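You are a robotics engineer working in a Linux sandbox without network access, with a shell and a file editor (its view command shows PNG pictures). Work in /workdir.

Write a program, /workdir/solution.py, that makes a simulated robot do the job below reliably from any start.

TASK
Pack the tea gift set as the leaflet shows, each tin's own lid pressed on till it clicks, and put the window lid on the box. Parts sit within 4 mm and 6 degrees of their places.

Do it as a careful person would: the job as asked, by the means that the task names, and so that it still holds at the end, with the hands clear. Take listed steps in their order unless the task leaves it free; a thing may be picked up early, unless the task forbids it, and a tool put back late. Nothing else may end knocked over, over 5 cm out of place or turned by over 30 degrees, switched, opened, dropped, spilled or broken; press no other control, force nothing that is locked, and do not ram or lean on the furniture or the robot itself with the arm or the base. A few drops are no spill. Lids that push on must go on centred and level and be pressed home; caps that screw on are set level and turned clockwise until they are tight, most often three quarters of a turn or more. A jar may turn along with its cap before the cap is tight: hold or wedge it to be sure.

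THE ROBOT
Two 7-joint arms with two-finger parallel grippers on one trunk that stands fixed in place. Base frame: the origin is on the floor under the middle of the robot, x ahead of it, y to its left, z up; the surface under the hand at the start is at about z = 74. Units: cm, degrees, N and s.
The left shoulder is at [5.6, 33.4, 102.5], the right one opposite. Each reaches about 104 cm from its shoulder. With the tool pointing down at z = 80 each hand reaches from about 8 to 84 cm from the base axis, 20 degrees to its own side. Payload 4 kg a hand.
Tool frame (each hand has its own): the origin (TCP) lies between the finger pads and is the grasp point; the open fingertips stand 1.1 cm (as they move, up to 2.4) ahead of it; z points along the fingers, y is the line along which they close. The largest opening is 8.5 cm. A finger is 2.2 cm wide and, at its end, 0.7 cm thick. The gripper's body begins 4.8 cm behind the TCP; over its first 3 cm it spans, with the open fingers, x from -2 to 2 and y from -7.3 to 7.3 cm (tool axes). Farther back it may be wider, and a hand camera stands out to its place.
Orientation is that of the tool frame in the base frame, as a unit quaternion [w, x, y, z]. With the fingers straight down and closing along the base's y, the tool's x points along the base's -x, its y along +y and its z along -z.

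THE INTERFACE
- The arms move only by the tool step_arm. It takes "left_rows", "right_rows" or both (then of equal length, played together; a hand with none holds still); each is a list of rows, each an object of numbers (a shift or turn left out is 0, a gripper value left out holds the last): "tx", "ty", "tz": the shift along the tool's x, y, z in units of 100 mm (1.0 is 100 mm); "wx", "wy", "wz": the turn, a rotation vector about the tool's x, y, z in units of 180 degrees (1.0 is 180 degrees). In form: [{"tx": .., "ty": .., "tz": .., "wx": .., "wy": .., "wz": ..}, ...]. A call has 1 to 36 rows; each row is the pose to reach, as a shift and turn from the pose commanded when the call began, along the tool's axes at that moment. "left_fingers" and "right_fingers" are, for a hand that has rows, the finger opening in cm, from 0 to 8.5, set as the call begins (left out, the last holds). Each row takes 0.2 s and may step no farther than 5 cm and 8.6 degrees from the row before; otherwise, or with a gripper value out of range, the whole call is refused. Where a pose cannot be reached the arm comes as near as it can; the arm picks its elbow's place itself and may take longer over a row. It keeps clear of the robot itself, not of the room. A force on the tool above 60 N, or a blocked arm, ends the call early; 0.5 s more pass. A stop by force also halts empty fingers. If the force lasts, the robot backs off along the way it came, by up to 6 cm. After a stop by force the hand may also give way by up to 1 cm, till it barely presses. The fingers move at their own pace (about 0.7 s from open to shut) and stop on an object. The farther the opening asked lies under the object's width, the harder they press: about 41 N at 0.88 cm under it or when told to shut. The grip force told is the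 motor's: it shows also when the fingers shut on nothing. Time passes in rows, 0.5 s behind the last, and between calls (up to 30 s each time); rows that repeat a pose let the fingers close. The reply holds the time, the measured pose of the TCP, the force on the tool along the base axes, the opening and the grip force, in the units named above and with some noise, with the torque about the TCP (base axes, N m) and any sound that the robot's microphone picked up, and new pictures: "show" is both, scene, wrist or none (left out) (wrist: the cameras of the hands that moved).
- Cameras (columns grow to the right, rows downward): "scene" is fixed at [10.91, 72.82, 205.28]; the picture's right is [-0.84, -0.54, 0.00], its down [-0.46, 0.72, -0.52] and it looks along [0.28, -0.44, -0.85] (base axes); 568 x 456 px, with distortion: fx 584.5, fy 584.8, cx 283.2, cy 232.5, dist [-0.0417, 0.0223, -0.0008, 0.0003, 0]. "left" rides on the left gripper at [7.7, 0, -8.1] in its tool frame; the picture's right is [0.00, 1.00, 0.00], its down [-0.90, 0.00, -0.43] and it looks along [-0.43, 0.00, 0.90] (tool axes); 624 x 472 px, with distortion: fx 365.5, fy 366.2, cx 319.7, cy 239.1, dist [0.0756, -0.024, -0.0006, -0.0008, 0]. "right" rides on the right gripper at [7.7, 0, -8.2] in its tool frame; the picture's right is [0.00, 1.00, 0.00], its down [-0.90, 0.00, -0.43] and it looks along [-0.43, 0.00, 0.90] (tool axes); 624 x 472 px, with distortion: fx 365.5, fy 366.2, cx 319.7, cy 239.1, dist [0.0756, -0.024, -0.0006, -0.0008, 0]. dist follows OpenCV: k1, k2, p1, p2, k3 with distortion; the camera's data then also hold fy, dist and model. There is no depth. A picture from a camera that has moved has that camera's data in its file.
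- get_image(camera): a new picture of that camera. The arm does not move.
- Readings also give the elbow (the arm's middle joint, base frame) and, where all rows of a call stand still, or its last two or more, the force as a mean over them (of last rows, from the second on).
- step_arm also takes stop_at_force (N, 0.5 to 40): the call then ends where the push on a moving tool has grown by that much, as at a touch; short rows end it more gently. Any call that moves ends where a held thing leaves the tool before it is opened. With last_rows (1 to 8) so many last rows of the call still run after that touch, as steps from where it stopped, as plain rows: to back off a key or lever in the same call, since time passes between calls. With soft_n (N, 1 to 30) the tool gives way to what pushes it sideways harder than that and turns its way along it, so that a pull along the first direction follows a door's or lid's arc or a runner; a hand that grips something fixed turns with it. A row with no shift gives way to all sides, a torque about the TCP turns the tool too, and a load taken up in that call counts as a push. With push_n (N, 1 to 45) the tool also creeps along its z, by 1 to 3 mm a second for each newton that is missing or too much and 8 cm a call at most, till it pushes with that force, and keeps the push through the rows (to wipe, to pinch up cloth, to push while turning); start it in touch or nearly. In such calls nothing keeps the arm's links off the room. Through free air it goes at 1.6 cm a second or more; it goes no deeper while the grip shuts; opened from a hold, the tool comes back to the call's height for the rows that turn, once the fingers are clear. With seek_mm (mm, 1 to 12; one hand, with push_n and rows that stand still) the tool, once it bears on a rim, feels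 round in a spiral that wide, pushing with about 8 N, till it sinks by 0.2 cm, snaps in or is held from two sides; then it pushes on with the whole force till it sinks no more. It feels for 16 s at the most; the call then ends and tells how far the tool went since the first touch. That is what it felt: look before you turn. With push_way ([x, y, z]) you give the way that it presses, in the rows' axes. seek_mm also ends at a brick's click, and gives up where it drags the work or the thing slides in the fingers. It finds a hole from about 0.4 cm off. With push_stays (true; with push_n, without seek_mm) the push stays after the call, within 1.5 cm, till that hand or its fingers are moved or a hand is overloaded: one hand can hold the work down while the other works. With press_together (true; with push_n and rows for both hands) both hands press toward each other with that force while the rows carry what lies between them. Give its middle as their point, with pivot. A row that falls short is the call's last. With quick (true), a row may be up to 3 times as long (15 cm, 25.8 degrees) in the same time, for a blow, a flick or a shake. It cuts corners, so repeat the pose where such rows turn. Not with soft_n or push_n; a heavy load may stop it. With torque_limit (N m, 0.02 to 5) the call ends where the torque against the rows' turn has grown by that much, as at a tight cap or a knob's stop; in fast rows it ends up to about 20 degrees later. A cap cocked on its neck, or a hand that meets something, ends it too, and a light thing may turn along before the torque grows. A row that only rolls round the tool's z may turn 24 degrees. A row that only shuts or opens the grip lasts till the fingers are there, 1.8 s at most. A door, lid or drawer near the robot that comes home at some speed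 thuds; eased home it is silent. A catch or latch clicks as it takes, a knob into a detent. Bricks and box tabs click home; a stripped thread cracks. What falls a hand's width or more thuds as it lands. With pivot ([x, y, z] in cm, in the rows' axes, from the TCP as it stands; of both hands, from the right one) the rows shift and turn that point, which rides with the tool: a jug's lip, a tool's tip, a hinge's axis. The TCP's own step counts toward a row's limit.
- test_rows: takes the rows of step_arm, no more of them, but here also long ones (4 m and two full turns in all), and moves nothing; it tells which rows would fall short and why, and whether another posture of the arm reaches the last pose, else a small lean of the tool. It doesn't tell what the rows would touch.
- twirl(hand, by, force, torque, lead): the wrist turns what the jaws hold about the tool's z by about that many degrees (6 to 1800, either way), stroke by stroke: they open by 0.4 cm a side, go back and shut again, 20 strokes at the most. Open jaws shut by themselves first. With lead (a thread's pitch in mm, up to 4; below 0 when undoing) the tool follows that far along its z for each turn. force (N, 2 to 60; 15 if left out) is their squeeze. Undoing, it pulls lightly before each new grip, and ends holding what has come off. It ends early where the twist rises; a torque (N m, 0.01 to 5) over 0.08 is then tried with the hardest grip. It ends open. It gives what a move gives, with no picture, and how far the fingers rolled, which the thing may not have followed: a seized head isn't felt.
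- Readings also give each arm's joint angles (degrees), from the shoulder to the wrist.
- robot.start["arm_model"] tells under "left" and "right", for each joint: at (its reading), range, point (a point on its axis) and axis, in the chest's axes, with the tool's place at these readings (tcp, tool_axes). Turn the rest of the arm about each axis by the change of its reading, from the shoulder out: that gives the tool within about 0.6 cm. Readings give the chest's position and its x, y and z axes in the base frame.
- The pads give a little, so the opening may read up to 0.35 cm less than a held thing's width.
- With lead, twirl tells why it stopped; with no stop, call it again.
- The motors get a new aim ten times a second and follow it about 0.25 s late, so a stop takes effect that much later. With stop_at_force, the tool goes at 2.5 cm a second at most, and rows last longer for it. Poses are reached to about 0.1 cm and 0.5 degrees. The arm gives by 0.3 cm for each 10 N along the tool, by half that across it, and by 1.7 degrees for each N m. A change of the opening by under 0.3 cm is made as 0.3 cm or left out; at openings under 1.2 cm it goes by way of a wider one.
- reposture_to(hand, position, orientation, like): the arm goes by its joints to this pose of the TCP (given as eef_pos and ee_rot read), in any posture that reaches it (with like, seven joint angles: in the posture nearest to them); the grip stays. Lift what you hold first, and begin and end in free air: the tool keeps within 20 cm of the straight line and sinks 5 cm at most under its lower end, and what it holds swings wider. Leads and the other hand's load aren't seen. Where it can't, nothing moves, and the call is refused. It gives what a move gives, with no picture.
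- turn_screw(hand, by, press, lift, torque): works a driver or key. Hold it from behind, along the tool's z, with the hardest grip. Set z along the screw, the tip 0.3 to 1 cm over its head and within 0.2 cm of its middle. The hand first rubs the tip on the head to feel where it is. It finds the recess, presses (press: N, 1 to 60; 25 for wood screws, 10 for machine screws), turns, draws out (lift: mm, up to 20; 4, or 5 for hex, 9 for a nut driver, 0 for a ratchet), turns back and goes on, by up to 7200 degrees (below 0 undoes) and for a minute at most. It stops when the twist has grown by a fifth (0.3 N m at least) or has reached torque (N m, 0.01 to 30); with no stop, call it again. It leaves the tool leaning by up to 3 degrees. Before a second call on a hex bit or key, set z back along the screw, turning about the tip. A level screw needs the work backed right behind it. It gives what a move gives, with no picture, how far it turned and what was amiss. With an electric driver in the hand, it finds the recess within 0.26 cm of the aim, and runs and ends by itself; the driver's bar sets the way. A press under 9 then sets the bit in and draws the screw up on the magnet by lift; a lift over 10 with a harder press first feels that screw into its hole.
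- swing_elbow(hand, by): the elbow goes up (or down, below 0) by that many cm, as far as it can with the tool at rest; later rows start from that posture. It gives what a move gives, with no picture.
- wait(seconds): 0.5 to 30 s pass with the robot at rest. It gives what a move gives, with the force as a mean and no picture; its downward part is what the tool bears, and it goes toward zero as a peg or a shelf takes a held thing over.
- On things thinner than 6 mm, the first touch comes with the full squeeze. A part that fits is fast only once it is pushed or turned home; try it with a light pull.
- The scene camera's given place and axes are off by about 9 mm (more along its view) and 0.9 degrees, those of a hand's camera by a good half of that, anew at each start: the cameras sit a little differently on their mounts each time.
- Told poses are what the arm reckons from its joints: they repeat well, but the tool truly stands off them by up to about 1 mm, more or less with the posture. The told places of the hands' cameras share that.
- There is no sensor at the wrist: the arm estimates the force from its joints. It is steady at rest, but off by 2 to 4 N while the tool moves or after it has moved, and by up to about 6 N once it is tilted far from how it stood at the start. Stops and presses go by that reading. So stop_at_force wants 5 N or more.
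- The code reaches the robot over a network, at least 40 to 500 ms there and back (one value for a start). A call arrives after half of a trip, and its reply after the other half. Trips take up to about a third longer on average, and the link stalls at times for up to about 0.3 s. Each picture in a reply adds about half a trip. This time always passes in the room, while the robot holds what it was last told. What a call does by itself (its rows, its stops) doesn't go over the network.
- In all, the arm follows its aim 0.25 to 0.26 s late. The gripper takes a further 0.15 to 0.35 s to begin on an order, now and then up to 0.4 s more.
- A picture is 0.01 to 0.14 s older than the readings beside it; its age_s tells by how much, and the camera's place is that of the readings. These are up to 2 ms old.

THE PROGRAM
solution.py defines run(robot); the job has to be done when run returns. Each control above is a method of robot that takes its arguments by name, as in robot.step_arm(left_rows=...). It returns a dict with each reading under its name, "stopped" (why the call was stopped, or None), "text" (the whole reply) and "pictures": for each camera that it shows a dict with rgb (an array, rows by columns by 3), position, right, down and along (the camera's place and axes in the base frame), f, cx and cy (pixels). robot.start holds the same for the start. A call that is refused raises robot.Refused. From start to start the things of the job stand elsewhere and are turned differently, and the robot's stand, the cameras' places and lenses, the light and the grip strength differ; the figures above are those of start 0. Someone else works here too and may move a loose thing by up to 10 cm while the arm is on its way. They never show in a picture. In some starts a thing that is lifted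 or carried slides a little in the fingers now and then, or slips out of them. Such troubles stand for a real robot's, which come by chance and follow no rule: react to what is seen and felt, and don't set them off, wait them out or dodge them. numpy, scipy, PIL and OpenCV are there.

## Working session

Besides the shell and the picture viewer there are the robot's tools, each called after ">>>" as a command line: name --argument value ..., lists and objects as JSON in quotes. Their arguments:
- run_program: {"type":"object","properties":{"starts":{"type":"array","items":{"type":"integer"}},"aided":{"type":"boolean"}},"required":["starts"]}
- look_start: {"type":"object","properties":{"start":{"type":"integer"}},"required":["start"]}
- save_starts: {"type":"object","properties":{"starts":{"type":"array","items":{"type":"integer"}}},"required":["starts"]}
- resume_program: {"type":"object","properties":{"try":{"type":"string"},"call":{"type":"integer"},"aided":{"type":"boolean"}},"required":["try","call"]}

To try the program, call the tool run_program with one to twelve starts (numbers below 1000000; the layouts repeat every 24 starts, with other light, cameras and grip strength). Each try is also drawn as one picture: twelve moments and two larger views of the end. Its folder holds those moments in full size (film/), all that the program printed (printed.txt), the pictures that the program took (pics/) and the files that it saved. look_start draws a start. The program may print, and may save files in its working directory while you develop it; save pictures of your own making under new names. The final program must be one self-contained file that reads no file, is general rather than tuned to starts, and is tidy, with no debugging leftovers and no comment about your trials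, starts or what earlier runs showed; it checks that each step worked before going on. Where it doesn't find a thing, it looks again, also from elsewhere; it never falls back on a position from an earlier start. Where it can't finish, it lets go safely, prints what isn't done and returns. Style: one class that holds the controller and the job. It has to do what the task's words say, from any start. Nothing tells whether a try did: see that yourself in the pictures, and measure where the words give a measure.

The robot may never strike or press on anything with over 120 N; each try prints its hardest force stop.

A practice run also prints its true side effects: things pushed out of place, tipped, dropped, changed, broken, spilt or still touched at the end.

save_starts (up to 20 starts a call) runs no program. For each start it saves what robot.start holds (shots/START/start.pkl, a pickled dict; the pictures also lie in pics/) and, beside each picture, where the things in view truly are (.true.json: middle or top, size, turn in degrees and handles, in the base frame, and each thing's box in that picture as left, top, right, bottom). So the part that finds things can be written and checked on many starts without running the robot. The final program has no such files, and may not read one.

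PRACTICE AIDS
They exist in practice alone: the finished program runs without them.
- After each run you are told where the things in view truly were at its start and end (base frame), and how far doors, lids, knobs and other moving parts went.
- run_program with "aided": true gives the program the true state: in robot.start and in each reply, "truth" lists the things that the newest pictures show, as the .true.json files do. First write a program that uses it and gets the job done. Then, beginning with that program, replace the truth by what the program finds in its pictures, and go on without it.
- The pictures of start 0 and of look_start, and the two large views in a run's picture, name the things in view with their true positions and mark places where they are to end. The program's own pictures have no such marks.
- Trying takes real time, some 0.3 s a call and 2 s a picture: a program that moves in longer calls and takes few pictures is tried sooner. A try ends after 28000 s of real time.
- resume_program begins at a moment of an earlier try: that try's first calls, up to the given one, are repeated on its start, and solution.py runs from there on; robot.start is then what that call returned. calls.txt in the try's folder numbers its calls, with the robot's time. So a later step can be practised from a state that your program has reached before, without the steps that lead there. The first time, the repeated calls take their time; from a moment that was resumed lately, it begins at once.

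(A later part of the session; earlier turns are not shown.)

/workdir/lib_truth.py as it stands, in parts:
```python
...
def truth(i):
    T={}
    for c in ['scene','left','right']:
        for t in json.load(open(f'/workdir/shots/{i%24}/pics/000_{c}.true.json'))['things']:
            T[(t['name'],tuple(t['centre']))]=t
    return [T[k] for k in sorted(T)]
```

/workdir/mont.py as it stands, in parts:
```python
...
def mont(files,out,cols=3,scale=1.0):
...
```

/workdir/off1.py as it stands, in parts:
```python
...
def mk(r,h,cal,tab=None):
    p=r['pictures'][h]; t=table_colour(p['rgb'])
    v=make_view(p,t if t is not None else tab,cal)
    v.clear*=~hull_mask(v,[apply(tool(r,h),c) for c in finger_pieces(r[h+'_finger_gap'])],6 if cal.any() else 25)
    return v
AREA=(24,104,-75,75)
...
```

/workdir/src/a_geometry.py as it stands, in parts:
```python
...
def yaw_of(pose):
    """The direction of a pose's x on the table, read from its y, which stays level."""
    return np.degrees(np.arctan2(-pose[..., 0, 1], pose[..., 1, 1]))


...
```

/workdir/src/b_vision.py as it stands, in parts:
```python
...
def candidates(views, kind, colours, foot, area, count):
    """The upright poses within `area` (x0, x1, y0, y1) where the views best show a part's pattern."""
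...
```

```bash
cd /workdir; ls -la . src runs; cat src/a_geometry.py
```

```text
.:
total 64
drwxr-xr-x  8 agent agent 4096 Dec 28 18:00 .
drwxr-xr-x 22 root  root  4096 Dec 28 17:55 ..
-rw-r--r--  1 agent agent 3145 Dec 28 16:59 exp_base.py
-rw-r--r--  1 agent agent  259 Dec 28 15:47 lib_truth.py
-rw-r--r--  1 agent agent 4252 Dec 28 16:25 meas.py
-rw-r--r--  1 agent agent  745 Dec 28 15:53 mont.py
-rw-r--r--  1 agent agent 1463 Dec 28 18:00 off1.py
drwxr-xr-x  2 agent agent 4096 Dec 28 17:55 pics
drwxr-xr-x 18 agent agent 4096 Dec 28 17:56 runs
drwxr-xr-x 26 agent agent 4096 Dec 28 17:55 shots
-rw-r--r--  1 agent agent 3775 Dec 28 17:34 solution.py
drwxr-xr-x  2 agent agent 4096 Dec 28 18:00 src
drwxr-xr-x  3 agent agent 4096 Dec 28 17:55 start0
drwxr-xr-x  2 agent agent 4096 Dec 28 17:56 view

runs:
total 72
drwxr-xr-x 18 agent agent 4096 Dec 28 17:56 .
drwxr-xr-x  8 agent agent 4096 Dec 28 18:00 ..
drwxr-xr-x  2 agent agent 4096 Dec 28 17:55 004_start4
drwxr-xr-x  2 agent agent 4096 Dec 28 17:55 005_start4
drwxr-xr-x  2 agent agent 4096 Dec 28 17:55 006_start4
drwxr-xr-x  2 agent agent 4096 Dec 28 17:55 007_start4
drwxr-xr-x  2 agent agent 4096 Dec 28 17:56 008_start0
drwxr-xr-x  2 agent agent 4096 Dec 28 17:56 008_start1
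drwxr-xr-x  2 agent agent 4096 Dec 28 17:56 008_start11
drwxr-xr-x  2 agent agent 4096 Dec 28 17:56 008_start13
drwxr-xr-x  2 agent agent 4096 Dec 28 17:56 008_start17
drwxr-xr-x  2 agent agent 4096 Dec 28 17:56 008_start19
drwxr-xr-x  2 agent agent 4096 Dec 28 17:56 008_start2
drwxr-xr-x  2 agent agent 4096 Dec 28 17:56 008_start21
drwxr-xr-x  2 agent agent 4096 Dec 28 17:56 008_start22
drwxr-xr-x  2 agent agent 4096 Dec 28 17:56 008_start3
drwxr-xr-x  2 agent agent 4096 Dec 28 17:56 008_start5
drwxr-xr-x  2 agent agent 4096 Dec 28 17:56 008_start7

src:
total 32
drwxr-xr-x 2 agent agent  4096 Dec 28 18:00 .
drwxr-xr-x 8 agent agent  4096 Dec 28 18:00 ..
-rw-r--r-- 1 agent agent  7104 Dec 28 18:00 a_geometry.py
-rw-r--r-- 1 agent agent 16325 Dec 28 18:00 b_vision.py
"""Packs the tea gift set as its leaflet shows. Lengths are in cm, angles in degrees.

The hand cameras find the parts by colour and measure them by fitting their known edges.
A pose is a 4 x 4 matrix; a part's frame has its origin in the middle of its foot, with z up.
"""
import itertools
from types import SimpleNamespace as Record

import cv2
import numpy as np
from numpy.linalg import inv, norm
from scipy.ndimage import gaussian_filter1d
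from scipy.optimize import least_squares, linear_sum_assignment
from scipy.spatial.transform import Rotation

TABLE_Z = 74.0
SIDE = {"left": 1, "right": -1}

# The set. Pockets are given in the frame of the foam, which is that of the box but for height.
TIN_POCKETS = [(-9.9, 3.2), (-3.3, 3.2), (3.3, 3.2), (9.9, 3.2)]
CUP_POCKETS = [(-10.4, -3.4), (-4.6, -3.4), (1.2, -3.4)]
SCOOP_POCKET = (8.8, -3.4)
POCKET_SIZE = {"tin": (2.57,), "cup": (2.32,), "scoop": (4.1, 1.44)}
FOAM_HEIGHT = 2.4
SEAT_HEIGHT = {"foam": 0.4, "tin": 0.4, "lid": 4.7, "cup": 0.4, "scoop": 2.0, "cover": 2.4}
TEA_COLOUR = {"jasmine": "green", "oolong": "blue", "rose": "pink", "smoked": "black"}
SHEET_WIDTH, SHEET_LENGTH, SHEET_SLOPE = 42.0, 32.0, 55.0

# Outlines as (radius, height) or (half length, half width, height), from the foot upward.
PROFILE = {
    "tin": [(2.42, 0), (2.5, 0.1), (2.5, 4.1), (2.22, 5.2)],
    "lid": [(2.5, 0), (2.5, 1.24), (2.44, 1.3)],
    "cup": [(1.45, 0), (1.9, 0.55), (2.08, 1.4), (2.27, 3.8)],
    "scoop": [(4, 0.6, 0), (4, 1.25, 0.9), (4, 1.33, 1.9)],
    "foam": [(13.6, 6.7, 0), (13.6, 6.7, 2.4)],
    "cover": [(14.4, 7.5, 0), (14.4, 7.5, 4)],
    "box": [(14.4, 7.5, 0), (14.4, 7.5, 2.4), (14.0, 7.1, 4)],
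}
ROUND = ("tin", "lid", "cup")

# Hue, saturation and value ranges in a picture that is balanced on the table's colour.
TABLE_RGB = np.array([92, 111, 132], np.float32)
COLOURS = {
    "table": [(200, 224, 0.19, 0.56, 0.16, 0.70)],
    "green": [(88, 168, 0.24, 1, 0.08, 9)],
    "blue": [(203, 245, 0.60, 1, 0.20, 9), (205, 250, 0.15, 1, 0.72, 9)],
    "pink": [(290, 350, 0.08, 0.56, 0.28, 9), (290, 342, 0.5, 0.9, 0.2, 9), (350, 365, 0.12, 0.48, 0.5, 9)],
    "black": [(0, 360, 0, 1, 0, 0.17)],
    "grey": [(210, 420, 0, 0.18, 0.15, 0.85)],
    "tea": [(-25, 88, 0.13, 0.66, 0.10, 0.36)],
    "red": [(345, 368, 0.5, 1, 0.15, 9)],
    "yellow": [(28, 56, 0.33, 1, 0.28, 9)],
    "cup": [(105, 196, 0.04, 0.24, 0.22, 9)],
    "paper": [(-30, 70, 0, 0.25, 0.52, 9), (0, 360, 0, 0.06, 0.6, 9)],
}
# Directions in RGB in which the colour changes across an edge; ANY takes every change.
ANY, BRIGHT, PALE = np.zeros(3), np.array([0.7, 0.7, 0]), np.array([0.6, 0.6, 0.5])
GOLD, GOLD_ON_RED = np.array([0.6, 0.5, -0.6]), np.array([0.2, 1.0, 0])


# ---------------------------------------------------------------------------------- geometry

def frame(place=(0, 0, 0), turn=(0, 0, 0)):
    pose = np.eye(4)
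    pose[:3, :3] = Rotation.from_rotvec(turn, degrees=True).as_matrix()
    pose[:3, 3] = place
    return pose


def upright(x, y, z, yaw=0.0):
    return frame((x, y, z), (0, 0, yaw))


def shifted(pose, by):
    return frame(by) @ pose


def raised(pose, by):
    return shifted(pose, (0, 0, by))


def apply(pose, points):
    return np.asarray(points, float) @ pose[:3, :3].T + pose[:3, 3]


def turn_of(pose):
    return Rotation.from_matrix(pose[:3, :3]).as_rotvec(degrees=True)


def yaw_of(pose):
    """The direction of a pose's x on the table, read from its y, which stays level."""
    return np.degrees(np.arctan2(-pose[..., 0, 1], pose[..., 1, 1]))


def wrap(angle):
    return (angle + 180) % 360 - 180


def apart(a, b):
    return norm(a[:2, 3] - b[:2, 3])


def ring(size, z, centre=(0, 0), count=48):
    """Points and tangents, counter-clockwise round a circle (radius,) or a rectangle (a, b)."""
    if len(size) == 1:
        angle = np.arange(count) * 2 * np.pi / count
        flat = size[0] * np.c_[np.cos(angle), np.sin(angle)]
        tangents = np.c_[-np.sin(angle), np.cos(angle), 0 * angle]
    else:
        corners = np.array([(1, -1), (1, 1), (-1, 1), (-1, -1), (1, -1)]) * size
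        flat, tangents = [], []
        for a, b in zip(corners, corners[1:]):
            length = norm(b - a)
            for s in np.linspace(0.2, length - 0.2, max(4, round(count * length / sum(size) / 4))):
                flat.append(a + (b - a) * s / length)
                tangents.append([*(b - a) / length, 0])
    return np.c_[np.add(flat, centre), np.full(len(flat), z)], np.array(tangents)


def corners_of(kind):
    """Points whose convex hull is the part's body."""
    if kind in ROUND:
        return np.vstack([ring((r,), z)[0] for r, z in PROFILE[kind]])
    return np.array([(sx * a, sy * b, z) for a, b, z in PROFILE[kind] for sx in (1, -1) for sy in (1, -1)])


BODY = {kind: corners_of(kind) for kind in PROFILE}


def outside(points, size, centre=(0, 0)):
    """How far points lie outside a circle (radius,) or a rectangle (a, b), seen from above."""
    offset = points[..., :2] - centre
    return norm(offset, axis=-1) - size[0] if len(size) == 1 else (abs(offset) - size).max(-1)


def footprint(kind):
    return tuple(np.max(PROFILE[kind], axis=0)[:-1])


def pockets():
    return ([("tin", at) for at in TIN_POCKETS] + [("cup", at) for at in CUP_POCKETS]
            + [("scoop", SCOOP_POCKET)])


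def on_sheet(across, up):
    """Points of the leaflet's sloping sheet; its frame lies in the middle of its front edge."""
    slope = np.radians(SHEET_SLOPE)
    across, up = np.broadcast_arrays(across, up)
    return np.stack([across, up * np.cos(slope), up * np.sin(slope) + 0.2], -1)


def tip_reach(gap):
    """How far the fingertips stand ahead of the TCP."""
    return np.interp(gap, [0, 3, 5, 6.5, 8.5], [2.4, 2.35, 2.1, 1.75, 1.1])


def tool_axes(heading, tilt):
    """Fingers down, the camera standing out toward `heading`, the tips leaning that way by `tilt`."""
    return frame(turn=(0, 0, heading)) @ frame(turn=(0, -tilt, 0)) @ frame(turn=(180, 0, 0))


def finger_pieces(gap):
    """The corners of the convex pieces of both fingers, in the tool frame."""
    tip, pieces = tip_reach(gap), []
    for side in (1, -1):
        for half, spans in ((1.1, [(0, 0, 0.7), (3.8, 0, 0.7)]), (0.7, [(0.8, 0.7, 1.3), (3.8, 0.7, 1.3)]),
                            (1.9, [(4.0, 0, 3.3), (6.0, -0.8, 4.6)])):
            pieces.append(np.array([(x, side * (gap / 2 + y), tip - back)
                                    for back, *ys in spans for y in ys for x in (-half, half)]))
    return pieces


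def hand_spheres(gap):
    """The hand, its camera and the wrist as rows of x, y, z and radius in the tool frame."""
    rows = [(7.9, 0, -9, 3.3), (0, 0, -15, 5.5), (6.5, 0, -18, 5.2), (0, 0, -31, 6.5)]
    rows += [(x, y, -4.8, 0.4) for x in (-2, 2) for y in np.linspace(-7.3, 7.3, 7)]
    for piece in finger_pieces(gap):
        low, high = piece[:4], piece[4:]
        low, high = (np.vstack([c, (c + c[[1, 3, 0, 2]]) / 2]) for c in (low, high))
        rows += [(*point, 0) for share in (0, 0.25, 0.6) for point in low + share * (high - low)]
    return np.array(rows)
```

```bash
cd /workdir; cat src/b_vision.py; cat off1.py; cat exp_base.py; cat lib_truth.py; cat mont.py
```

```text
# ---------------------------------------------------------------------------------- pictures

def table_colour(rgb):
    """The table's colour in a picture, or None where too little of it shows."""
    small = rgb[::4, ::4].astype(np.float32)
    hue, saturation, value = cv2.split(cv2.cvtColor(small / 255, cv2.COLOR_RGB2HSV))
    table = (abs(hue - 212) < 28) & (saturation > 0.1) & (saturation < 0.55) & (value > 0.25)
    return np.median(small[table], axis=0) if table.mean() > 0.2 else None


def make_view(picture, table_rgb, correction):
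    """A colour-balanced picture with its camera; `correction` is the mount's error and the zoom."""
    told = np.eye(4)
    told[:3] = np.c_[picture["right"], picture["down"], picture["along"], picture["position"]]
    rgb = cv2.GaussianBlur(picture["rgb"].astype(np.float32), (0, 0), 0.8) * (TABLE_RGB / table_rgb)
    view = Record(rgb=rgb, hsv=cv2.cvtColor(rgb / 255, cv2.COLOR_RGB2HSV), told=told, masks={},
                  focal=np.array([picture["f"], picture.get("fy", picture["f"])]),
                  centre=np.array([picture["cx"], picture["cy"]]),
                  distortion=picture.get("dist", np.zeros(5)), clear=np.ones(rgb.shape[:2], np.float32))
    set_camera(view, correction)
    return view


def set_camera(view, correction):
    view.camera = view.told @ frame(correction[:3], correction[3:6])
    view.zoom = 1 + correction[6] / 100


def project(view, points):
    local = (points - view.camera[:3, 3]) @ view.camera[:3, :3]
    depth = np.maximum(local[..., 2], 0.5)
    x, y = local[..., 0] / depth, local[..., 1] / depth
    k1, k2, p1, p2 = view.distortion[:4]
    r2 = np.minimum(x * x + y * y, 1.6)
    radial = 1 + k1 * r2 + k2 * r2 * r2
    bent = np.stack([x * radial + 2 * p1 * x * y + p2 * (r2 + 2 * x * x),
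                     y * radial + p1 * (r2 + 2 * y * y) + 2 * p2 * x * y], -1)
    return bent * view.focal * view.zoom + view.centre


def sample(image, pixels):
    """The image's values at an array of pixels (rows, columns, 2); zero outside of it."""
    return cv2.remap(image, np.clip(pixels, -9999, 9999).astype(np.float32), None, cv2.INTER_LINEAR)


def hull_mask(view, pieces, margin=0):
    """The pixels that convex pieces, given by their corners, cover."""
    mask = np.zeros(view.clear.shape, np.uint8)
    for corners in pieces:
        cv2.fillConvexPoly(mask, cv2.convexHull(project(view, corners).round().astype(np.int32)), 1)
    return cv2.dilate(mask, np.ones((2 * margin + 1,) * 2, np.uint8)) > 0


def without(view, mask):
    """The same view with more of it hidden."""
    return Record(**{**vars(view), "clear": view.clear * ~mask})


def colour_mask(view, names):
    if names not in view.masks:
        hue, saturation, value = cv2.split(view.hsv)
        mask = np.zeros(hue.shape, bool)
        for h0, h1, s0, s1, v0, v1 in (row for name in names for row in COLOURS[name]):
            mask |= (((hue - h0) % 360 <= h1 - h0) & (saturation >= s0) & (saturation <= s1 + 0.01)
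                     & (value >= v0) & (value <= v1))
        view.masks[names] = mask.astype(np.float32)
    return view.masks[names]


def colour_share(views, names, points):
    """The share of those points in sight that show one of these colours."""
    hits = seen = 0
    for view in views:
        pixels = project(view, points)[None]
        clear = sample(view.clear, pixels)
        hits += (clear * sample(colour_mask(view, names), pixels)).sum()
        seen += clear.sum()
    return hits / max(seen, 1e-6)


# ---------------------------------------------------------------------------------- edge models

def edge(points, tangents, change=ANY):
    """Rows of point, tangent and the change of colour toward the tangent's left."""
    return np.c_[points, tangents, np.tile(change, (len(points), 1))]


def strip(size, width, z, change, centre=(0, 0), count=48):
    """Both edges of a narrow band that stands out from what lies beside it."""
    return np.vstack([edge(*ring(np.add(size, side * width / 2), z, centre, count), side * change)
                      for side in (1, -1)])


def pocket_edges(kind, centre, z):
    return edge(*ring(POCKET_SIZE[kind], z, centre), -BRIGHT)


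def silhouette(kind, view, pose, count=56):
    hull = cv2.convexHull(project(view, apply(pose, BODY[kind])).astype(np.float32), returnPoints=False)
    path = BODY[kind][np.r_[hull[:, 0], hull[0]]]
    sides = np.diff(path, axis=0)
    ends = np.r_[0, np.cumsum(norm(sides, axis=1))]
    at = (np.arange(count) + 0.5) * ends[-1] / count
    k = np.searchsorted(ends, at) - 1
    tangents = sides[k] / norm(sides[k], axis=1, keepdims=True)
    return edge(path[k] + (at - ends[k])[:, None] * tangents, tangents)


def edges_of(kind, view, pose):
    """The edges that a part of this kind shows in a view, in its own frame."""
    if kind == "box":
        return strip((13.85, 6.95), 0.32, 4, BRIGHT, count=120)
    if kind == "foam":
        return np.vstack([edge(*ring(footprint(kind), FOAM_HEIGHT, count=140), BRIGHT)]
                         + [pocket_edges(*pocket, FOAM_HEIGHT)[::2] for pocket in pockets()])
    if kind == "cover":
        return np.vstack([edge(*ring(footprint(kind), 4, count=100))]
                         + [strip((4.7, 6.2), 0.24, 4, GOLD_ON_RED, (x, 0), 60) for x in (-8.5, 8.5)])
    if kind == "leaflet":
        half, up = SHEET_WIDTH / 2, np.linspace(0.5, 20, 30)
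        rising = np.tile(on_sheet(0, 1) - on_sheet(0, 0), (len(up), 1))
        return np.vstack([edge(on_sheet(np.linspace(-half, half, 40), 0), [(1, 0, 0)] * 40, BRIGHT),
                          edge(on_sheet(half, up), rising, BRIGHT), edge(on_sheet(-half, up), -rising, BRIGHT)])
    edges = [silhouette(kind, view, pose)]
    eye = apply(inv(pose), view.camera[:3, 3])
    if kind == "lid":
        edges.append(strip((1.63,), 0.15, 1.3, GOLD, count=32))
    elif kind == "cup":
        edges.append(strip((2.145,), 0.26, 3.8, PALE, count=36))
    elif kind == "scoop":
        x = np.linspace(-3.8, 3.8, 14)
        edges += [edge(np.c_[x, np.full(14, y + side * 0.14), np.full(14, 1.9)], [(1, 0, 0)] * 14, -side * BRIGHT)
                  for y in (-1.19, 1.19) for side in (1, -1)]
    elif kind == "tin":
        edges.append(edge(*ring((2.12,), 5.2, count=32), -PALE))
        for z, side in itertools.product((0.55, 3.6), (1, -1)):
            line = edge(*ring((2.5,), z + side * 0.06), -side * GOLD)
            sight = eye - line[:, :3]
            edges.append(line[(line[:, :2] * sight[:, :2]).sum(1) / 2.5 > 0.3 * norm(sight, axis=1)])
    return np.vstack(edges)


# ---------------------------------------------------------------------------------- edge fitting

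def probe(view, edges, pose, nudges, offsets):
    """Looks across each visible model edge: where it lies, how it moves, what edges the picture has."""
    at = project(view, apply(pose, edges[:, :3]))
    seen = sample(view.clear, at[None])[0] > 0.99
    if not seen.any():
        return None
    edges, at = edges[seen], at[seen]
    along = project(view, apply(pose, edges[:, :3] + 0.01 * edges[:, 3:6])) - at
    normal = along[:, ::-1] * (1, -1) / (norm(along, axis=1, keepdims=True) + 1e-9)
    slopes = np.stack([((project(view, apply(pose @ nudge, edges[:, :3])) - at) * normal).sum(1) * 100
                       for nudge in nudges], 1)
    line = at[:, None] + offsets[None, :, None] * normal[:, None]
    change = sample(view.rgb, line + normal[:, None]) - sample(view.rgb, line - normal[:, None])
    wanted = edges[:, None, 6:]
    contrast = np.where(wanted.any(2), np.maximum((change * wanted).sum(2), 0), norm(change, axis=2))
    before, after = np.roll(contrast, 1, 1), np.roll(contrast, -1, 1)
    peak = (contrast > before) & (contrast >= after) & (contrast > 7) & (sample(view.clear, line) > 0.99)
    peak[:, [0, -1]] = False
    exact = offsets + 0.25 * (before - after) / np.minimum(before - 2 * contrast + after, -1e-6)
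    return edges[:, :3], at, normal, slopes, peak * contrast / (contrast + 20), exact


def best_shift(slopes, strength, offsets, width):
    """The move, within `width` of the span, that puts the most model edges on picture edges."""
    random, rows = np.random.default_rng(0), np.arange(len(slopes))
    best = np.zeros(slopes.shape[1])
    for share in (1, 0.4, 0.15):
        blur = max(1.5, 0.15 * share * width * np.percentile(norm(slopes, axis=1), 80))
        support = np.minimum(gaussian_filter1d(strength, blur, axis=1, mode="constant") * blur * 2.5, 0.9)
        moves = np.clip(best + random.uniform(-1, 1, (900, len(best))) * share * width, -width, width)
        moves[0] = best
        columns = np.clip((moves @ slopes.T - offsets[0]) * 2 + 0.5, 0, len(offsets) - 1).astype(int)
        best = moves[np.argmax(support[rows, columns].mean(1) * (1 - 0.03 * (moves ** 2).sum(1)))]
    return best


def fit(views, model, pose, span, pivot=(0, 0, 0)):
    """Moves `pose` by up to `span` (three shifts, three turns) till the model's edges lie on the views'.

    `model` is a kind of part or an array of edges. The result's quality is the share of the edges in
    sight that were found.
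    """
    axes = np.diag(np.asarray(span, float))[np.nonzero(span)[0]]

    def move(by):
        return frame(pivot) @ frame(*np.split(by @ axes, 2)) @ frame(np.negative(pivot))

    nudges = [move(row / 100) for row in np.eye(len(axes))]
    moved = np.zeros(len(axes))
    for width, reach in ((1, 40), (0.3, 16), (0, 5), (0, 4)):
        offsets = np.arange(-reach, reach + 0.1, 0.5)
        probes = [(view, probe(view, edges_of(model, view, pose) if isinstance(model, str) else model,
                               pose, nudges, offsets)) for view in views]
        probes = [(view, found) for view, found in probes if found]
        if sum(len(found[0]) for _, found in probes) < 16:
            return Record(pose=pose, quality=0.0, matches=[])
        points, at, normal, slopes, strength, exact = map(np.concatenate, zip(*(f for _, f in probes)))
        if width:
            step = best_shift(slopes, strength, offsets, width)
        else:
            nearest = (np.arange(len(at)), np.argmax(strength * np.exp(-(offsets / 3) ** 2), axis=1))
            miss, trust = exact[nearest] * (strength[nearest] > 0), strength[nearest]
            step = np.zeros(len(axes))
            for _ in range(5):
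                weighted = slopes.T * trust / (1 + (miss - slopes @ step) ** 2) * min(1, 60 / len(at))
                step = np.linalg.solve(weighted @ slopes + 4 * np.eye(len(axes)), weighted @ miss - 4 * moved)
        pose, moved = pose @ move(step), moved + step
    good = (trust > 0) & (abs(miss - slopes @ step) < 1.6)
    owner = np.concatenate([np.full(len(found[0]), k) for k, (_, found) in enumerate(probes)])
    pixels = at + miss[:, None] * normal
    matches = [(view, *(array[good & (owner == k)] for array in (points, pixels, normal)))
               for k, (view, _) in enumerate(probes)]
    return Record(pose=pose, quality=good.mean(), matches=matches)


def solve_camera(matches, pose, correction):
    """The camera correction and box pose that explain the box's edges in all views, and the worst miss."""
    def misses(values):
        box = pose @ upright(values[7], values[8], 0, values[9])
        for view, points, pixels, normal in matches:
            set_camera(view, values[:7])
            yield ((project(view, apply(box, points)) - pixels) * normal).sum(1)

    spread = np.array([0.5, 0.5, 0.7, 0.5, 0.5, 0.5, 0.3])
    values = least_squares(lambda v: np.concatenate([*misses(v), 2 * v[:7] / spread]),
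                           np.r_[correction, 0, 0, 0], loss="soft_l1").x
    worst = max(np.percentile(abs(miss), 70) for miss in misses(values))
    return values[:7], pose @ upright(values[7], values[8], 0, values[9]), worst


# ---------------------------------------------------------------------------------- finding parts

def colours_of(part):
    if part.kind in ("tin", "lid"):
        extra = {"tin": ("tea", "black"), "lid": ("grey",) if part.tea == "smoked" else ()}[part.kind]
        return (TEA_COLOUR[part.tea],) + extra
    return ({"cup": "cup", "cover": "red", "leaflet": "paper"}.get(part.kind, "yellow"),)


def pattern(kind, points):
    """Seen from above: where a part shows its colour, where it does not, and at what height."""
    if kind == "leaflet":
        beyond = outside(points, (SHEET_WIDTH / 2, 0.9), (0, 0.9))
        return beyond < 0, (beyond > 0.8) & (beyond < 3) & (points[..., 1] < 1.8), 1.2
    beyond = outside(points, footprint(kind))
    if kind == "box":
        return abs(beyond + 0.6) < 0.35, (abs(beyond - 1.8) < 0.8) | (abs(beyond + 3) < 0.8), 3.7
    gaps = {"foam": [(POCKET_SIZE[k], at) for k, at in pockets() if k != "scoop"],
            "cover": [((4.2, 5.7), (x, 0)) for x in (-8.5, 8.5)]}.get(kind, [])
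    within = np.min([outside(points, *gap) for gap in gaps] + [np.ones_like(beyond)], axis=0)
    height = PROFILE[kind][-1][-1] * (1 if gaps else 0.7)
    return (beyond < -0.1) & (within > 0.1), (abs(beyond - 1.1) < 0.6) | (within < -0.9), height


def grid(x0, x1, y0, y1, cell):
    x, y = np.meshgrid(np.arange(x0, x1 + 1e-6, cell), np.arange(y0, y1 + 1e-6, cell))
    return np.stack([x, y, 0 * x], -1)


def candidates(views, kind, colours, foot, area, count):
    """The upright poses within `area` (x0, x1, y0, y1) where the views best show a part's pattern."""
    small = kind in ROUND or kind == "scoop"
    cell, radius = (0.3, 6) if small else (0.5, 24 if kind == "leaflet" else 19)
    local = grid(-radius, radius, -radius, radius, cell)
    ground = grid(area[0] - radius, area[1] + radius, area[2] - radius, area[3] + radius, cell)
    lifted = ground + (0, 0, foot + pattern(kind, local)[2])
    votes = seen = 0
    for view in views:
        pixels = project(view, lifted)
        clear = sample(view.clear, pixels)
        votes, seen = votes + clear * (2 * sample(colour_mask(view, colours), pixels) - 1), seen + clear
    votes = (votes / np.maximum(seen, 1)).astype(np.float32)
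    yaws = {"foam": range(0, 360, 3), "leaflet": range(-120, -59, 2), "scoop": range(0, 180, 8)}.get(
        kind, [0] if kind in ROUND else range(0, 180, 3))
    best = best_yaw = -np.inf
    for yaw in yaws:
        own, other, _ = pattern(kind, apply(upright(0, 0, 0, -yaw), local))
        score = cv2.matchTemplate(votes, (own / own.sum() - other / other.sum()).astype(np.float32) / 2,
                                  cv2.TM_CCORR)
        best, best_yaw = np.maximum(best, score), np.where(score > best, yaw, best_yaw)
    poses = []
    while len(poses) < count and best.max() > 0.2:
        row, column = np.unravel_index(np.argmax(best), best.shape)
        poses.append(upright(area[0] + column * cell, area[2] + row * cell, foot, best_yaw[row, column]))
        cv2.circle(best, (int(column), int(row)), round(3 / cell), 0, -1)
    return poses


def looks_like(part, views, pose):
    """Whether the colours at a pose are those of this part."""
    if part.kind not in ROUND:
        return True
    top = PROFILE[part.kind][-1][1]
    face = apply(pose, np.vstack([ring((r,), top)[0] for r in (0.5, 0.9, 1.2)]))
    if part.kind != "tin":
        return colour_share(views, colours_of(part), face) > 0.5
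    wall = apply(pose, np.vstack([ring((r,), z)[0] for r, z in ((2.2, 5.1), (2.35, 4.3), (2.4, 3), (2.4, 1.5))]))
    shares = {tea: 0.06 if tea == "smoked" else colour_share(views, (colour,), wall)
              for tea, colour in TEA_COLOUR.items()}
    mouth = apply(pose, ring((1.63,), top)[0])
    return (max(shares, key=shares.get) == part.tea and colour_share(views, ("tea", "black"), face) > 0.7
            and colour_share(views, ("yellow",), np.vstack([face, mouth])) < 0.05)


def read_order(views, leaflet):
    """The teas from left to right in the leaflet's view from above, or None if it can't be read."""
    spots = grid(-0.45, 0.45, -0.45, 0.45, 0.15).reshape(-1, 3)
    shares = np.array([[colour_share(views, (colour,), apply(leaflet, on_sheet(
        13.3 + 0.43 * x + spots[:, 0], 6.3 + spots[:, 1]))) for colour in TEA_COLOUR.values()]
        for x, _ in TIN_POCKETS])
    places, teas = linear_sum_assignment(-shares)
    return [list(TEA_COLOUR)[k] for k in teas] if np.sort(shares[places, teas])[1] > 0.3 else None


import pickle,sys,time
exec(open('src/a_geometry.py').read()+open('src/b_vision.py').read())
from lib_truth import truth
np.set_printoptions(precision=2,suppress=True,linewidth=170)
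def tool(r,h):
    T=np.eye(4);q=r[h+'_ee_rot'];T[:3,:3]=Rotation.from_quat([*q[1:],q[0]]).as_matrix();T[:3,3]=r[h+'_eef_pos'];return T
def mk(r,h,cal,tab=None):
    p=r['pictures'][h]; t=table_colour(p['rgb'])
    v=make_view(p,t if t is not None else tab,cal)
    v.clear*=~hull_mask(v,[apply(tool(r,h),c) for c in finger_pieces(r[h+'_finger_gap'])],6 if cal.any() else 25)
    return v
AREA=(24,104,-75,75)
def calib(i):
    S=pickle.load(open(f'runs/008_start{i}/shots.pkl','rb'))
    z=np.zeros(7); V=[(t,h,mk(r,h,z)) for t,h,r in S]
    b=candidates([v for t,h,v in V if t=='survey'],'box',('yellow',),74,AREA,1)[0]
    cal={};boxes={}
    for hand in SIDE:
        M=[];q=[]
        for t,h,v in V:
            if h!=hand: continue
            f=fit([v],'box',b,(1.5,1.5,1.2,0,0,3))
            if f.quality>0: f=fit([v],'box',f.pose,(.3,.3,.5,1.5,1.5,.7)); q.append(f.quality)
            if f.quality>.6: M+=f.matches
        cal[hand],boxes[hand],w=solve_camera(M,b,z)
        print(i,hand,np.array(q),cal[hand],boxes[hand][:2,3],round(yaw_of(boxes[hand]),2),round(w,2))
    return [(t,h,mk(r,h,cal[h])) for t,h,r in S],cal
if __name__=='__main__':
    C={}
    for i in (0,1,2,3,5,7,11,13,17,19,21,22):
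        V,C[i]=calib(i)
    pickle.dump(C,open('cal008.pkl','wb'))
import numpy as np, pickle
from scipy.spatial.transform import Rotation as Rot

DOWN = np.diag([-1.0, 1.0, -1.0])
SIDE={'left':1,'right':-1}
def rz(a): return Rot.from_euler('z', a, degrees=True).as_matrix()
def orient(head=0, tilt=0):
    "head: direction in which the camera stands out; tilt>0: fingers lean toward it"
    return rz(head) @ Rot.from_euler('y', -tilt, degrees=True).as_matrix() @ np.diag([1.,-1,-1])
def wrap(a): return (a+180)%360-180
def heading(R): return np.degrees(np.arctan2(R[0,1],-R[1,1]))
def az(h,p): return np.degrees(np.arctan2(p[1]-33.4*SIDE[h],p[0]-5.6))
class C:
    def __init__(s, robot):
        s.r = robot; s.last = robot.start; s.shots=[]; s.cmd={h:s.pose(h) for h in SIDE}
    def pose(s, h):
        q = s.last[h+'_ee_rot']
        return np.array(s.last[h+'_eef_pos']), Rot.from_quat([q[1],q[2],q[3],q[0]]).as_matrix()
    def move(s, h, p, R, show=None, tag='', quiet=True, hold=0, step=4.5, **kw):
        p=np.array(p,float)
        p0, R0 = s.cmd[h]; pa=p0
        h0,h1=heading(R0),heading(R)
        q7=s.last[h+'_joint angles'][6]
        dh=wrap(h1-h0)
        q=q7-SIDE[h]*(dh-(az(h,p)-az(h,p0)))
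        if q>180: dh+=360*SIDE[h]
        if q<-180: dh-=360*SIDE[h]
        L0,L1=rz(-h0)@R0, rz(-h1)@R
        lw=Rot.from_matrix(L0.T@L1).as_rotvec()
        n = int(max(np.linalg.norm(p-p0)/step, (abs(dh)+np.degrees(np.linalg.norm(lw)))/8))+1
        poses=[(p0+(p-p0)*k/n, rz(h0+dh*k/n)@L0@Rot.from_rotvec(lw*k/n).as_matrix()) for k in list(range(1,n+1))+[n]*hold]
        while poses:
            part,poses=poses[:20],poses[20:]
            rows=[dict(zip(['tx','ty','tz','wx','wy','wz'], map(float,np.r_[R0.T@(a-p0)/10, Rot.from_matrix(R0.T@b).as_rotvec()/np.pi]))) for a,b in part]
            a={h+'_rows':rows}; a.update(kw)
            if show and not poses: a['show']=show
            s.last = s.r.step_arm(**a)
            p0,R0=part[-1]
        e=np.array(s.last[h+'_eef_pos'])-p
        s.cmd[h]=(p,R)
        if s.last['stopped'] and 'stop_at_force' in kw:
            u=(p-pa)/np.linalg.norm(p-pa); s.cmd[h]=(p+u*(e@u),R)
        elif s.last['stopped'] or 'push_n' in kw or 'soft_n' in kw: s.cmd[h]=(p+e,R)
        extra={k:v for k,v in s.last.items() if k not in s.r.start and 'joints allow' not in k and k!='truth' and 'mean' not in k and 'stopped' not in k}
        if extra: print('   EXTRA',extra)
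        if not quiet or np.linalg.norm(e)>0.5 or s.last['stopped']:
            print(tag,h,p.round(2),'err',e.round(2),Rot.from_matrix(s.pose(h)[1]@R.T).as_rotvec(degrees=True).round(2),'F',s.last[h+'_ft_force'],'gap',s.last[h+'_finger_gap'],s.last[h+'_grip_force'],'q7',s.last[h+'_joint angles'][6],(s.last['stopped'] or '').replace('the force on the tool changed by as much as was asked; the commanded pose now lies on the row','FS')[28:190],s.last['time'])
        if show: s.shots.append((tag,h,s.last))
        return s.last
    def view(s,h,target,head,tilt,dist,tag,**kw):
        R=orient(head,tilt)
        along=R@np.array([-0.30,0,0.954])
        p=np.array(target)-along*dist-R@np.array([7.7,0,-8.1])
        return s.move(h,p,R,show='wrist',tag=tag,hold=1,**kw)
import json,pickle
def truth(i):
    T={}
    for c in ['scene','left','right']:
        for t in json.load(open(f'/workdir/shots/{i%24}/pics/000_{c}.true.json'))['things']:
            T[(t['name'],tuple(t['centre']))]=t
    return [T[k] for k in sorted(T)]
import sys,cv2,numpy as np
def mont(files,out,cols=3,scale=1.0):
    ims=[cv2.imread(f) if isinstance(f,str) else f for f in files]
    h=max(i.shape[0] for i in ims); w=max(i.shape[1] for i in ims)
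    rows=(len(ims)+cols-1)//cols
    M=np.zeros((rows*h,cols*w,3),np.uint8)
    for k,i in enumerate(ims):
        i=i.copy()
        if isinstance(files[k],str): cv2.putText(i,files[k].split('/')[-1][:-4],(4,16),0,0.55,(255,255,255),2)
        M[k//cols*h:k//cols*h+i.shape[0],k%cols*w:k%cols*w+i.shape[1]]=i
    if scale!=1: M=cv2.resize(M,None,fx=scale,fy=scale,interpolation=cv2.INTER_CUBIC if scale>1 else cv2.INTER_AREA)
    cv2.imwrite(out,M)
if __name__=='__main__':
    mont(sys.argv[4:],sys.argv[1],int(sys.argv[2]),float(sys.argv[3]))
```

```bash
cd /workdir; cat > t1.py <<'EOF'
from off1 import *
from mont import mont
for i in (0,1,2,3,5,7,11,13,17,19,21,22):
    S=pickle.load(open(f'runs/008_start{i}/shots.pkl','rb'))
    z=np.zeros(7); V=[(t,h,mk(r,h,z)) for t,h,r in S]
    sv=[v for t,h,v in V if t=='survey']
    t0=time.time()
    cs=candidates(sv,'box',('yellow',),74,AREA,4)
    tb=[t for t in truth(i) if 'box' in t['name']][0]
    print(i,tb['name'],tb['centre'],tb.get('turn'),[(c[:2,3].round(1).tolist(),round(yaw_of(c))) for c in cs],round(time.time()-t0,2))
    if i==7:
        mont([np.clip(v.rgb[...,::-1],0,255).astype(np.uint8) for v in sv],'view/a.png',4,0.6)
print(truth(7))
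EOF
python3 t1.py
```

```text
0 tea set box [50.5, 7.4, 76.0] None [([50.5, 7.0], 0), ([75.5, 47.5], 9), ([76.5, 56.5], 90), ([83.5, 57.0], 90)] 0.15
1 tea set box [57.7, 3.4, 76.0] None [([57.5, 3.0], 90), ([66.5, 49.0], 21), ([63.0, 65.0], 3), ([69.0, 65.0], 3)] 0.12
2 tea set box [50.8, 3.2, 76.0] None [([51.0, 2.5], 102), ([64.5, 55.0], 90), ([52.0, -2.5], 102), ([71.0, 55.0], 90)] 0.12
3 tea set box [39.7, -2.5, 76.0] None [([39.5, -2.5], 9), ([48.5, -1.0], 9), ([43.0, -2.0], 9), ([36.0, -3.0], 9)] 0.12
5 tea set box [46.4, 11.8, 76.0] None [([46.5, 11.5], 0), ([42.5, 11.5], 177), ([50.5, 11.0], 177), ([74.5, 63.5], 177)] 0.12
7 tea set box [61.1, -0.6, 76.0] None [([48.0, 55.0], 90), ([61.5, -0.5], 90), ([54.0, 55.0], 90), ([60.0, 55.0], 90)] 0.12
11 tea set box [59.2, -4.1, 76.0] None [([66.5, 53.5], 90), ([59.5, -4.0], 0), ([61.0, 53.0], 90), ([73.5, 53.5], 90)] 0.12
13 tea set box [57.8, 0.5, 76.0] None [([57.5, 1.0], 90), ([57.5, -3.0], 90), ([57.5, 5.0], 90), ([57.0, 55.5], 90)] 0.12
17 tea set box [56.2, -5.2, 76.0] None [([56.5, -5.0], 87), ([56.5, -1.5], 87), ([56.0, -10.5], 87), ([79.5, 55.0], 90)] 0.12
19 tea set box [58.5, 7.0, 76.0] None [([59.0, 7.5], 90), ([76.5, 65.5], 177), ([73.0, 65.5], 177), ([67.0, 65.5], 177)] 0.13
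21 tea set box [54.2, 2.5, 76.0] None [([54.5, 3.0], 12), ([80.5, 53.5], 165), ([87.0, 60.5], 90), ([83.0, 67.5], 177)] 0.13
22 tea set box [40.8, -3.0, 76.0] None [([41.0, -2.5], 45), ([38.0, -5.5], 42), ([44.0, 0.0], 42), ([57.0, 56.0], 90)] 0.12
[{'name': 'bamboo scoop', 'centre': [55.1, -23.3, 74.9], 'size': [8.0, 2.7, 1.9], 'yaw': 86.0, 'tilt': 0, 'foot_top_z': [74.0, 75.9], 'box': [310, 197, 377, 224]}, {'name': 'foam insert', 'centre': [53.7, 42.0, 75.2], 'size': [27.2, 13.4, 2.4], 'yaw': -5.0, 'tilt': 0, 'foot_top_z': [74.0, 76.4]}, {'name': 'jasmine tea tin', 'centre': [73.3, -20.7, 76.6], 'size': [5.0, 5.0, 5.2], 'yaw': 29.0, 'tilt': 0, 'foot_top_z': [74.0, 79.2], 'box': [340, 310, 379, 360]}, {'name': 'jasmine tin lid', 'centre': [64.1, 27.2, 74.6], 'size': [5.0, 5.0, 1.3], 'yaw': -85.0, 'tilt': 0, 'foot_top_z': [74.0, 75.3]}, {'name': 'oolong tea tin', 'centre': [73.8, 14.8, 76.6], 'size': [5.0, 5.0, 5.2], 'yaw': -160.0, 'tilt': 0, 'foot_top_z': [74.0, 79.2], 'box': [589, 314, 643, 367]}, {'name': 'oolong tin lid', 'centre': [44.2, -18.1, 74.6], 'size': [5.0, 5.0, 1.3], 'yaw': -146.0, 'tilt': 0, 'foot_top_z': [74.0, 75.3], 'box': [368, 89, 416, 139]}, {'name': 'rose tea tin', 'centre': [74.5, 1.4, 76.6], 'size': [5.0, 5.0, 5.2], 'yaw': -134.0, 'tilt': 0, 'foot_top_z': [74.0, 79.2], 'box': [491, 317, 545, 369]}, {'name': 'rose tin lid', 'centre': [75.8, 27.2, 74.6], 'size': [5.0, 5.0, 1.3], 'yaw': 111.0, 'tilt': 0, 'foot_top_z': [74.0, 75.3]}, {'name': 'smoked tea tin', 'centre': [37.5, 24.0, 76.6], 'size': [5.0, 5.0, 5.2], 'yaw': -90.0, 'tilt': 0, 'foot_top_z': [74.0, 79.2]}, {'name': 'smoked tin lid', 'centre': [81.0, -32.8, 74.6], 'size': [5.0, 5.0, 1.3], 'yaw': 120.0, 'tilt': 0, 'foot_top_z': [74.0, 75.3], 'box': [260, 351, 293, 382]}, {'name': 'tasting cup',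 'centre': [46.5, -1.5, 75.9], 'size': [4.6, 4.3, 3.8], 'yaw': -10.0, 'tilt': 0, 'foot_top_z': [74.0, 77.8], 'box': [522, 114, 582, 161]}, {'name': 'tasting cup', 'centre': [52.1, 19.7, 75.9], 'size': [4.6, 4.3, 3.8], 'yaw': -145.0, 'tilt': 0, 'foot_top_z': [74.0, 77.8]}, {'name': 'tasting cup', 'centre': [60.9, 19.1, 75.9], 'size': [4.6, 4.3, 3.8], 'yaw': -79.0, 'tilt': 0, 'foot_top_z': [74.0, 77.8]}, {'name': 'tea set box', 'centre': [61.1, -0.6, 76.0], 'size': [28.8, 15.0, 4.0], 'yaw': -89.0, 'tilt': 0, 'foot_top_z': [74.0, 78.0], 'box': [400, 190, 642, 316]}, {'name': 'window lid', 'centre': [63.3, -50.1, 77.2], 'size': [28.8, 15.0, 6.5], 'yaw': -167.0, 'tilt': 0, 'foot_top_z': [74.0, 80.5], 'box': [-5, 142, 230, 373]}]
```

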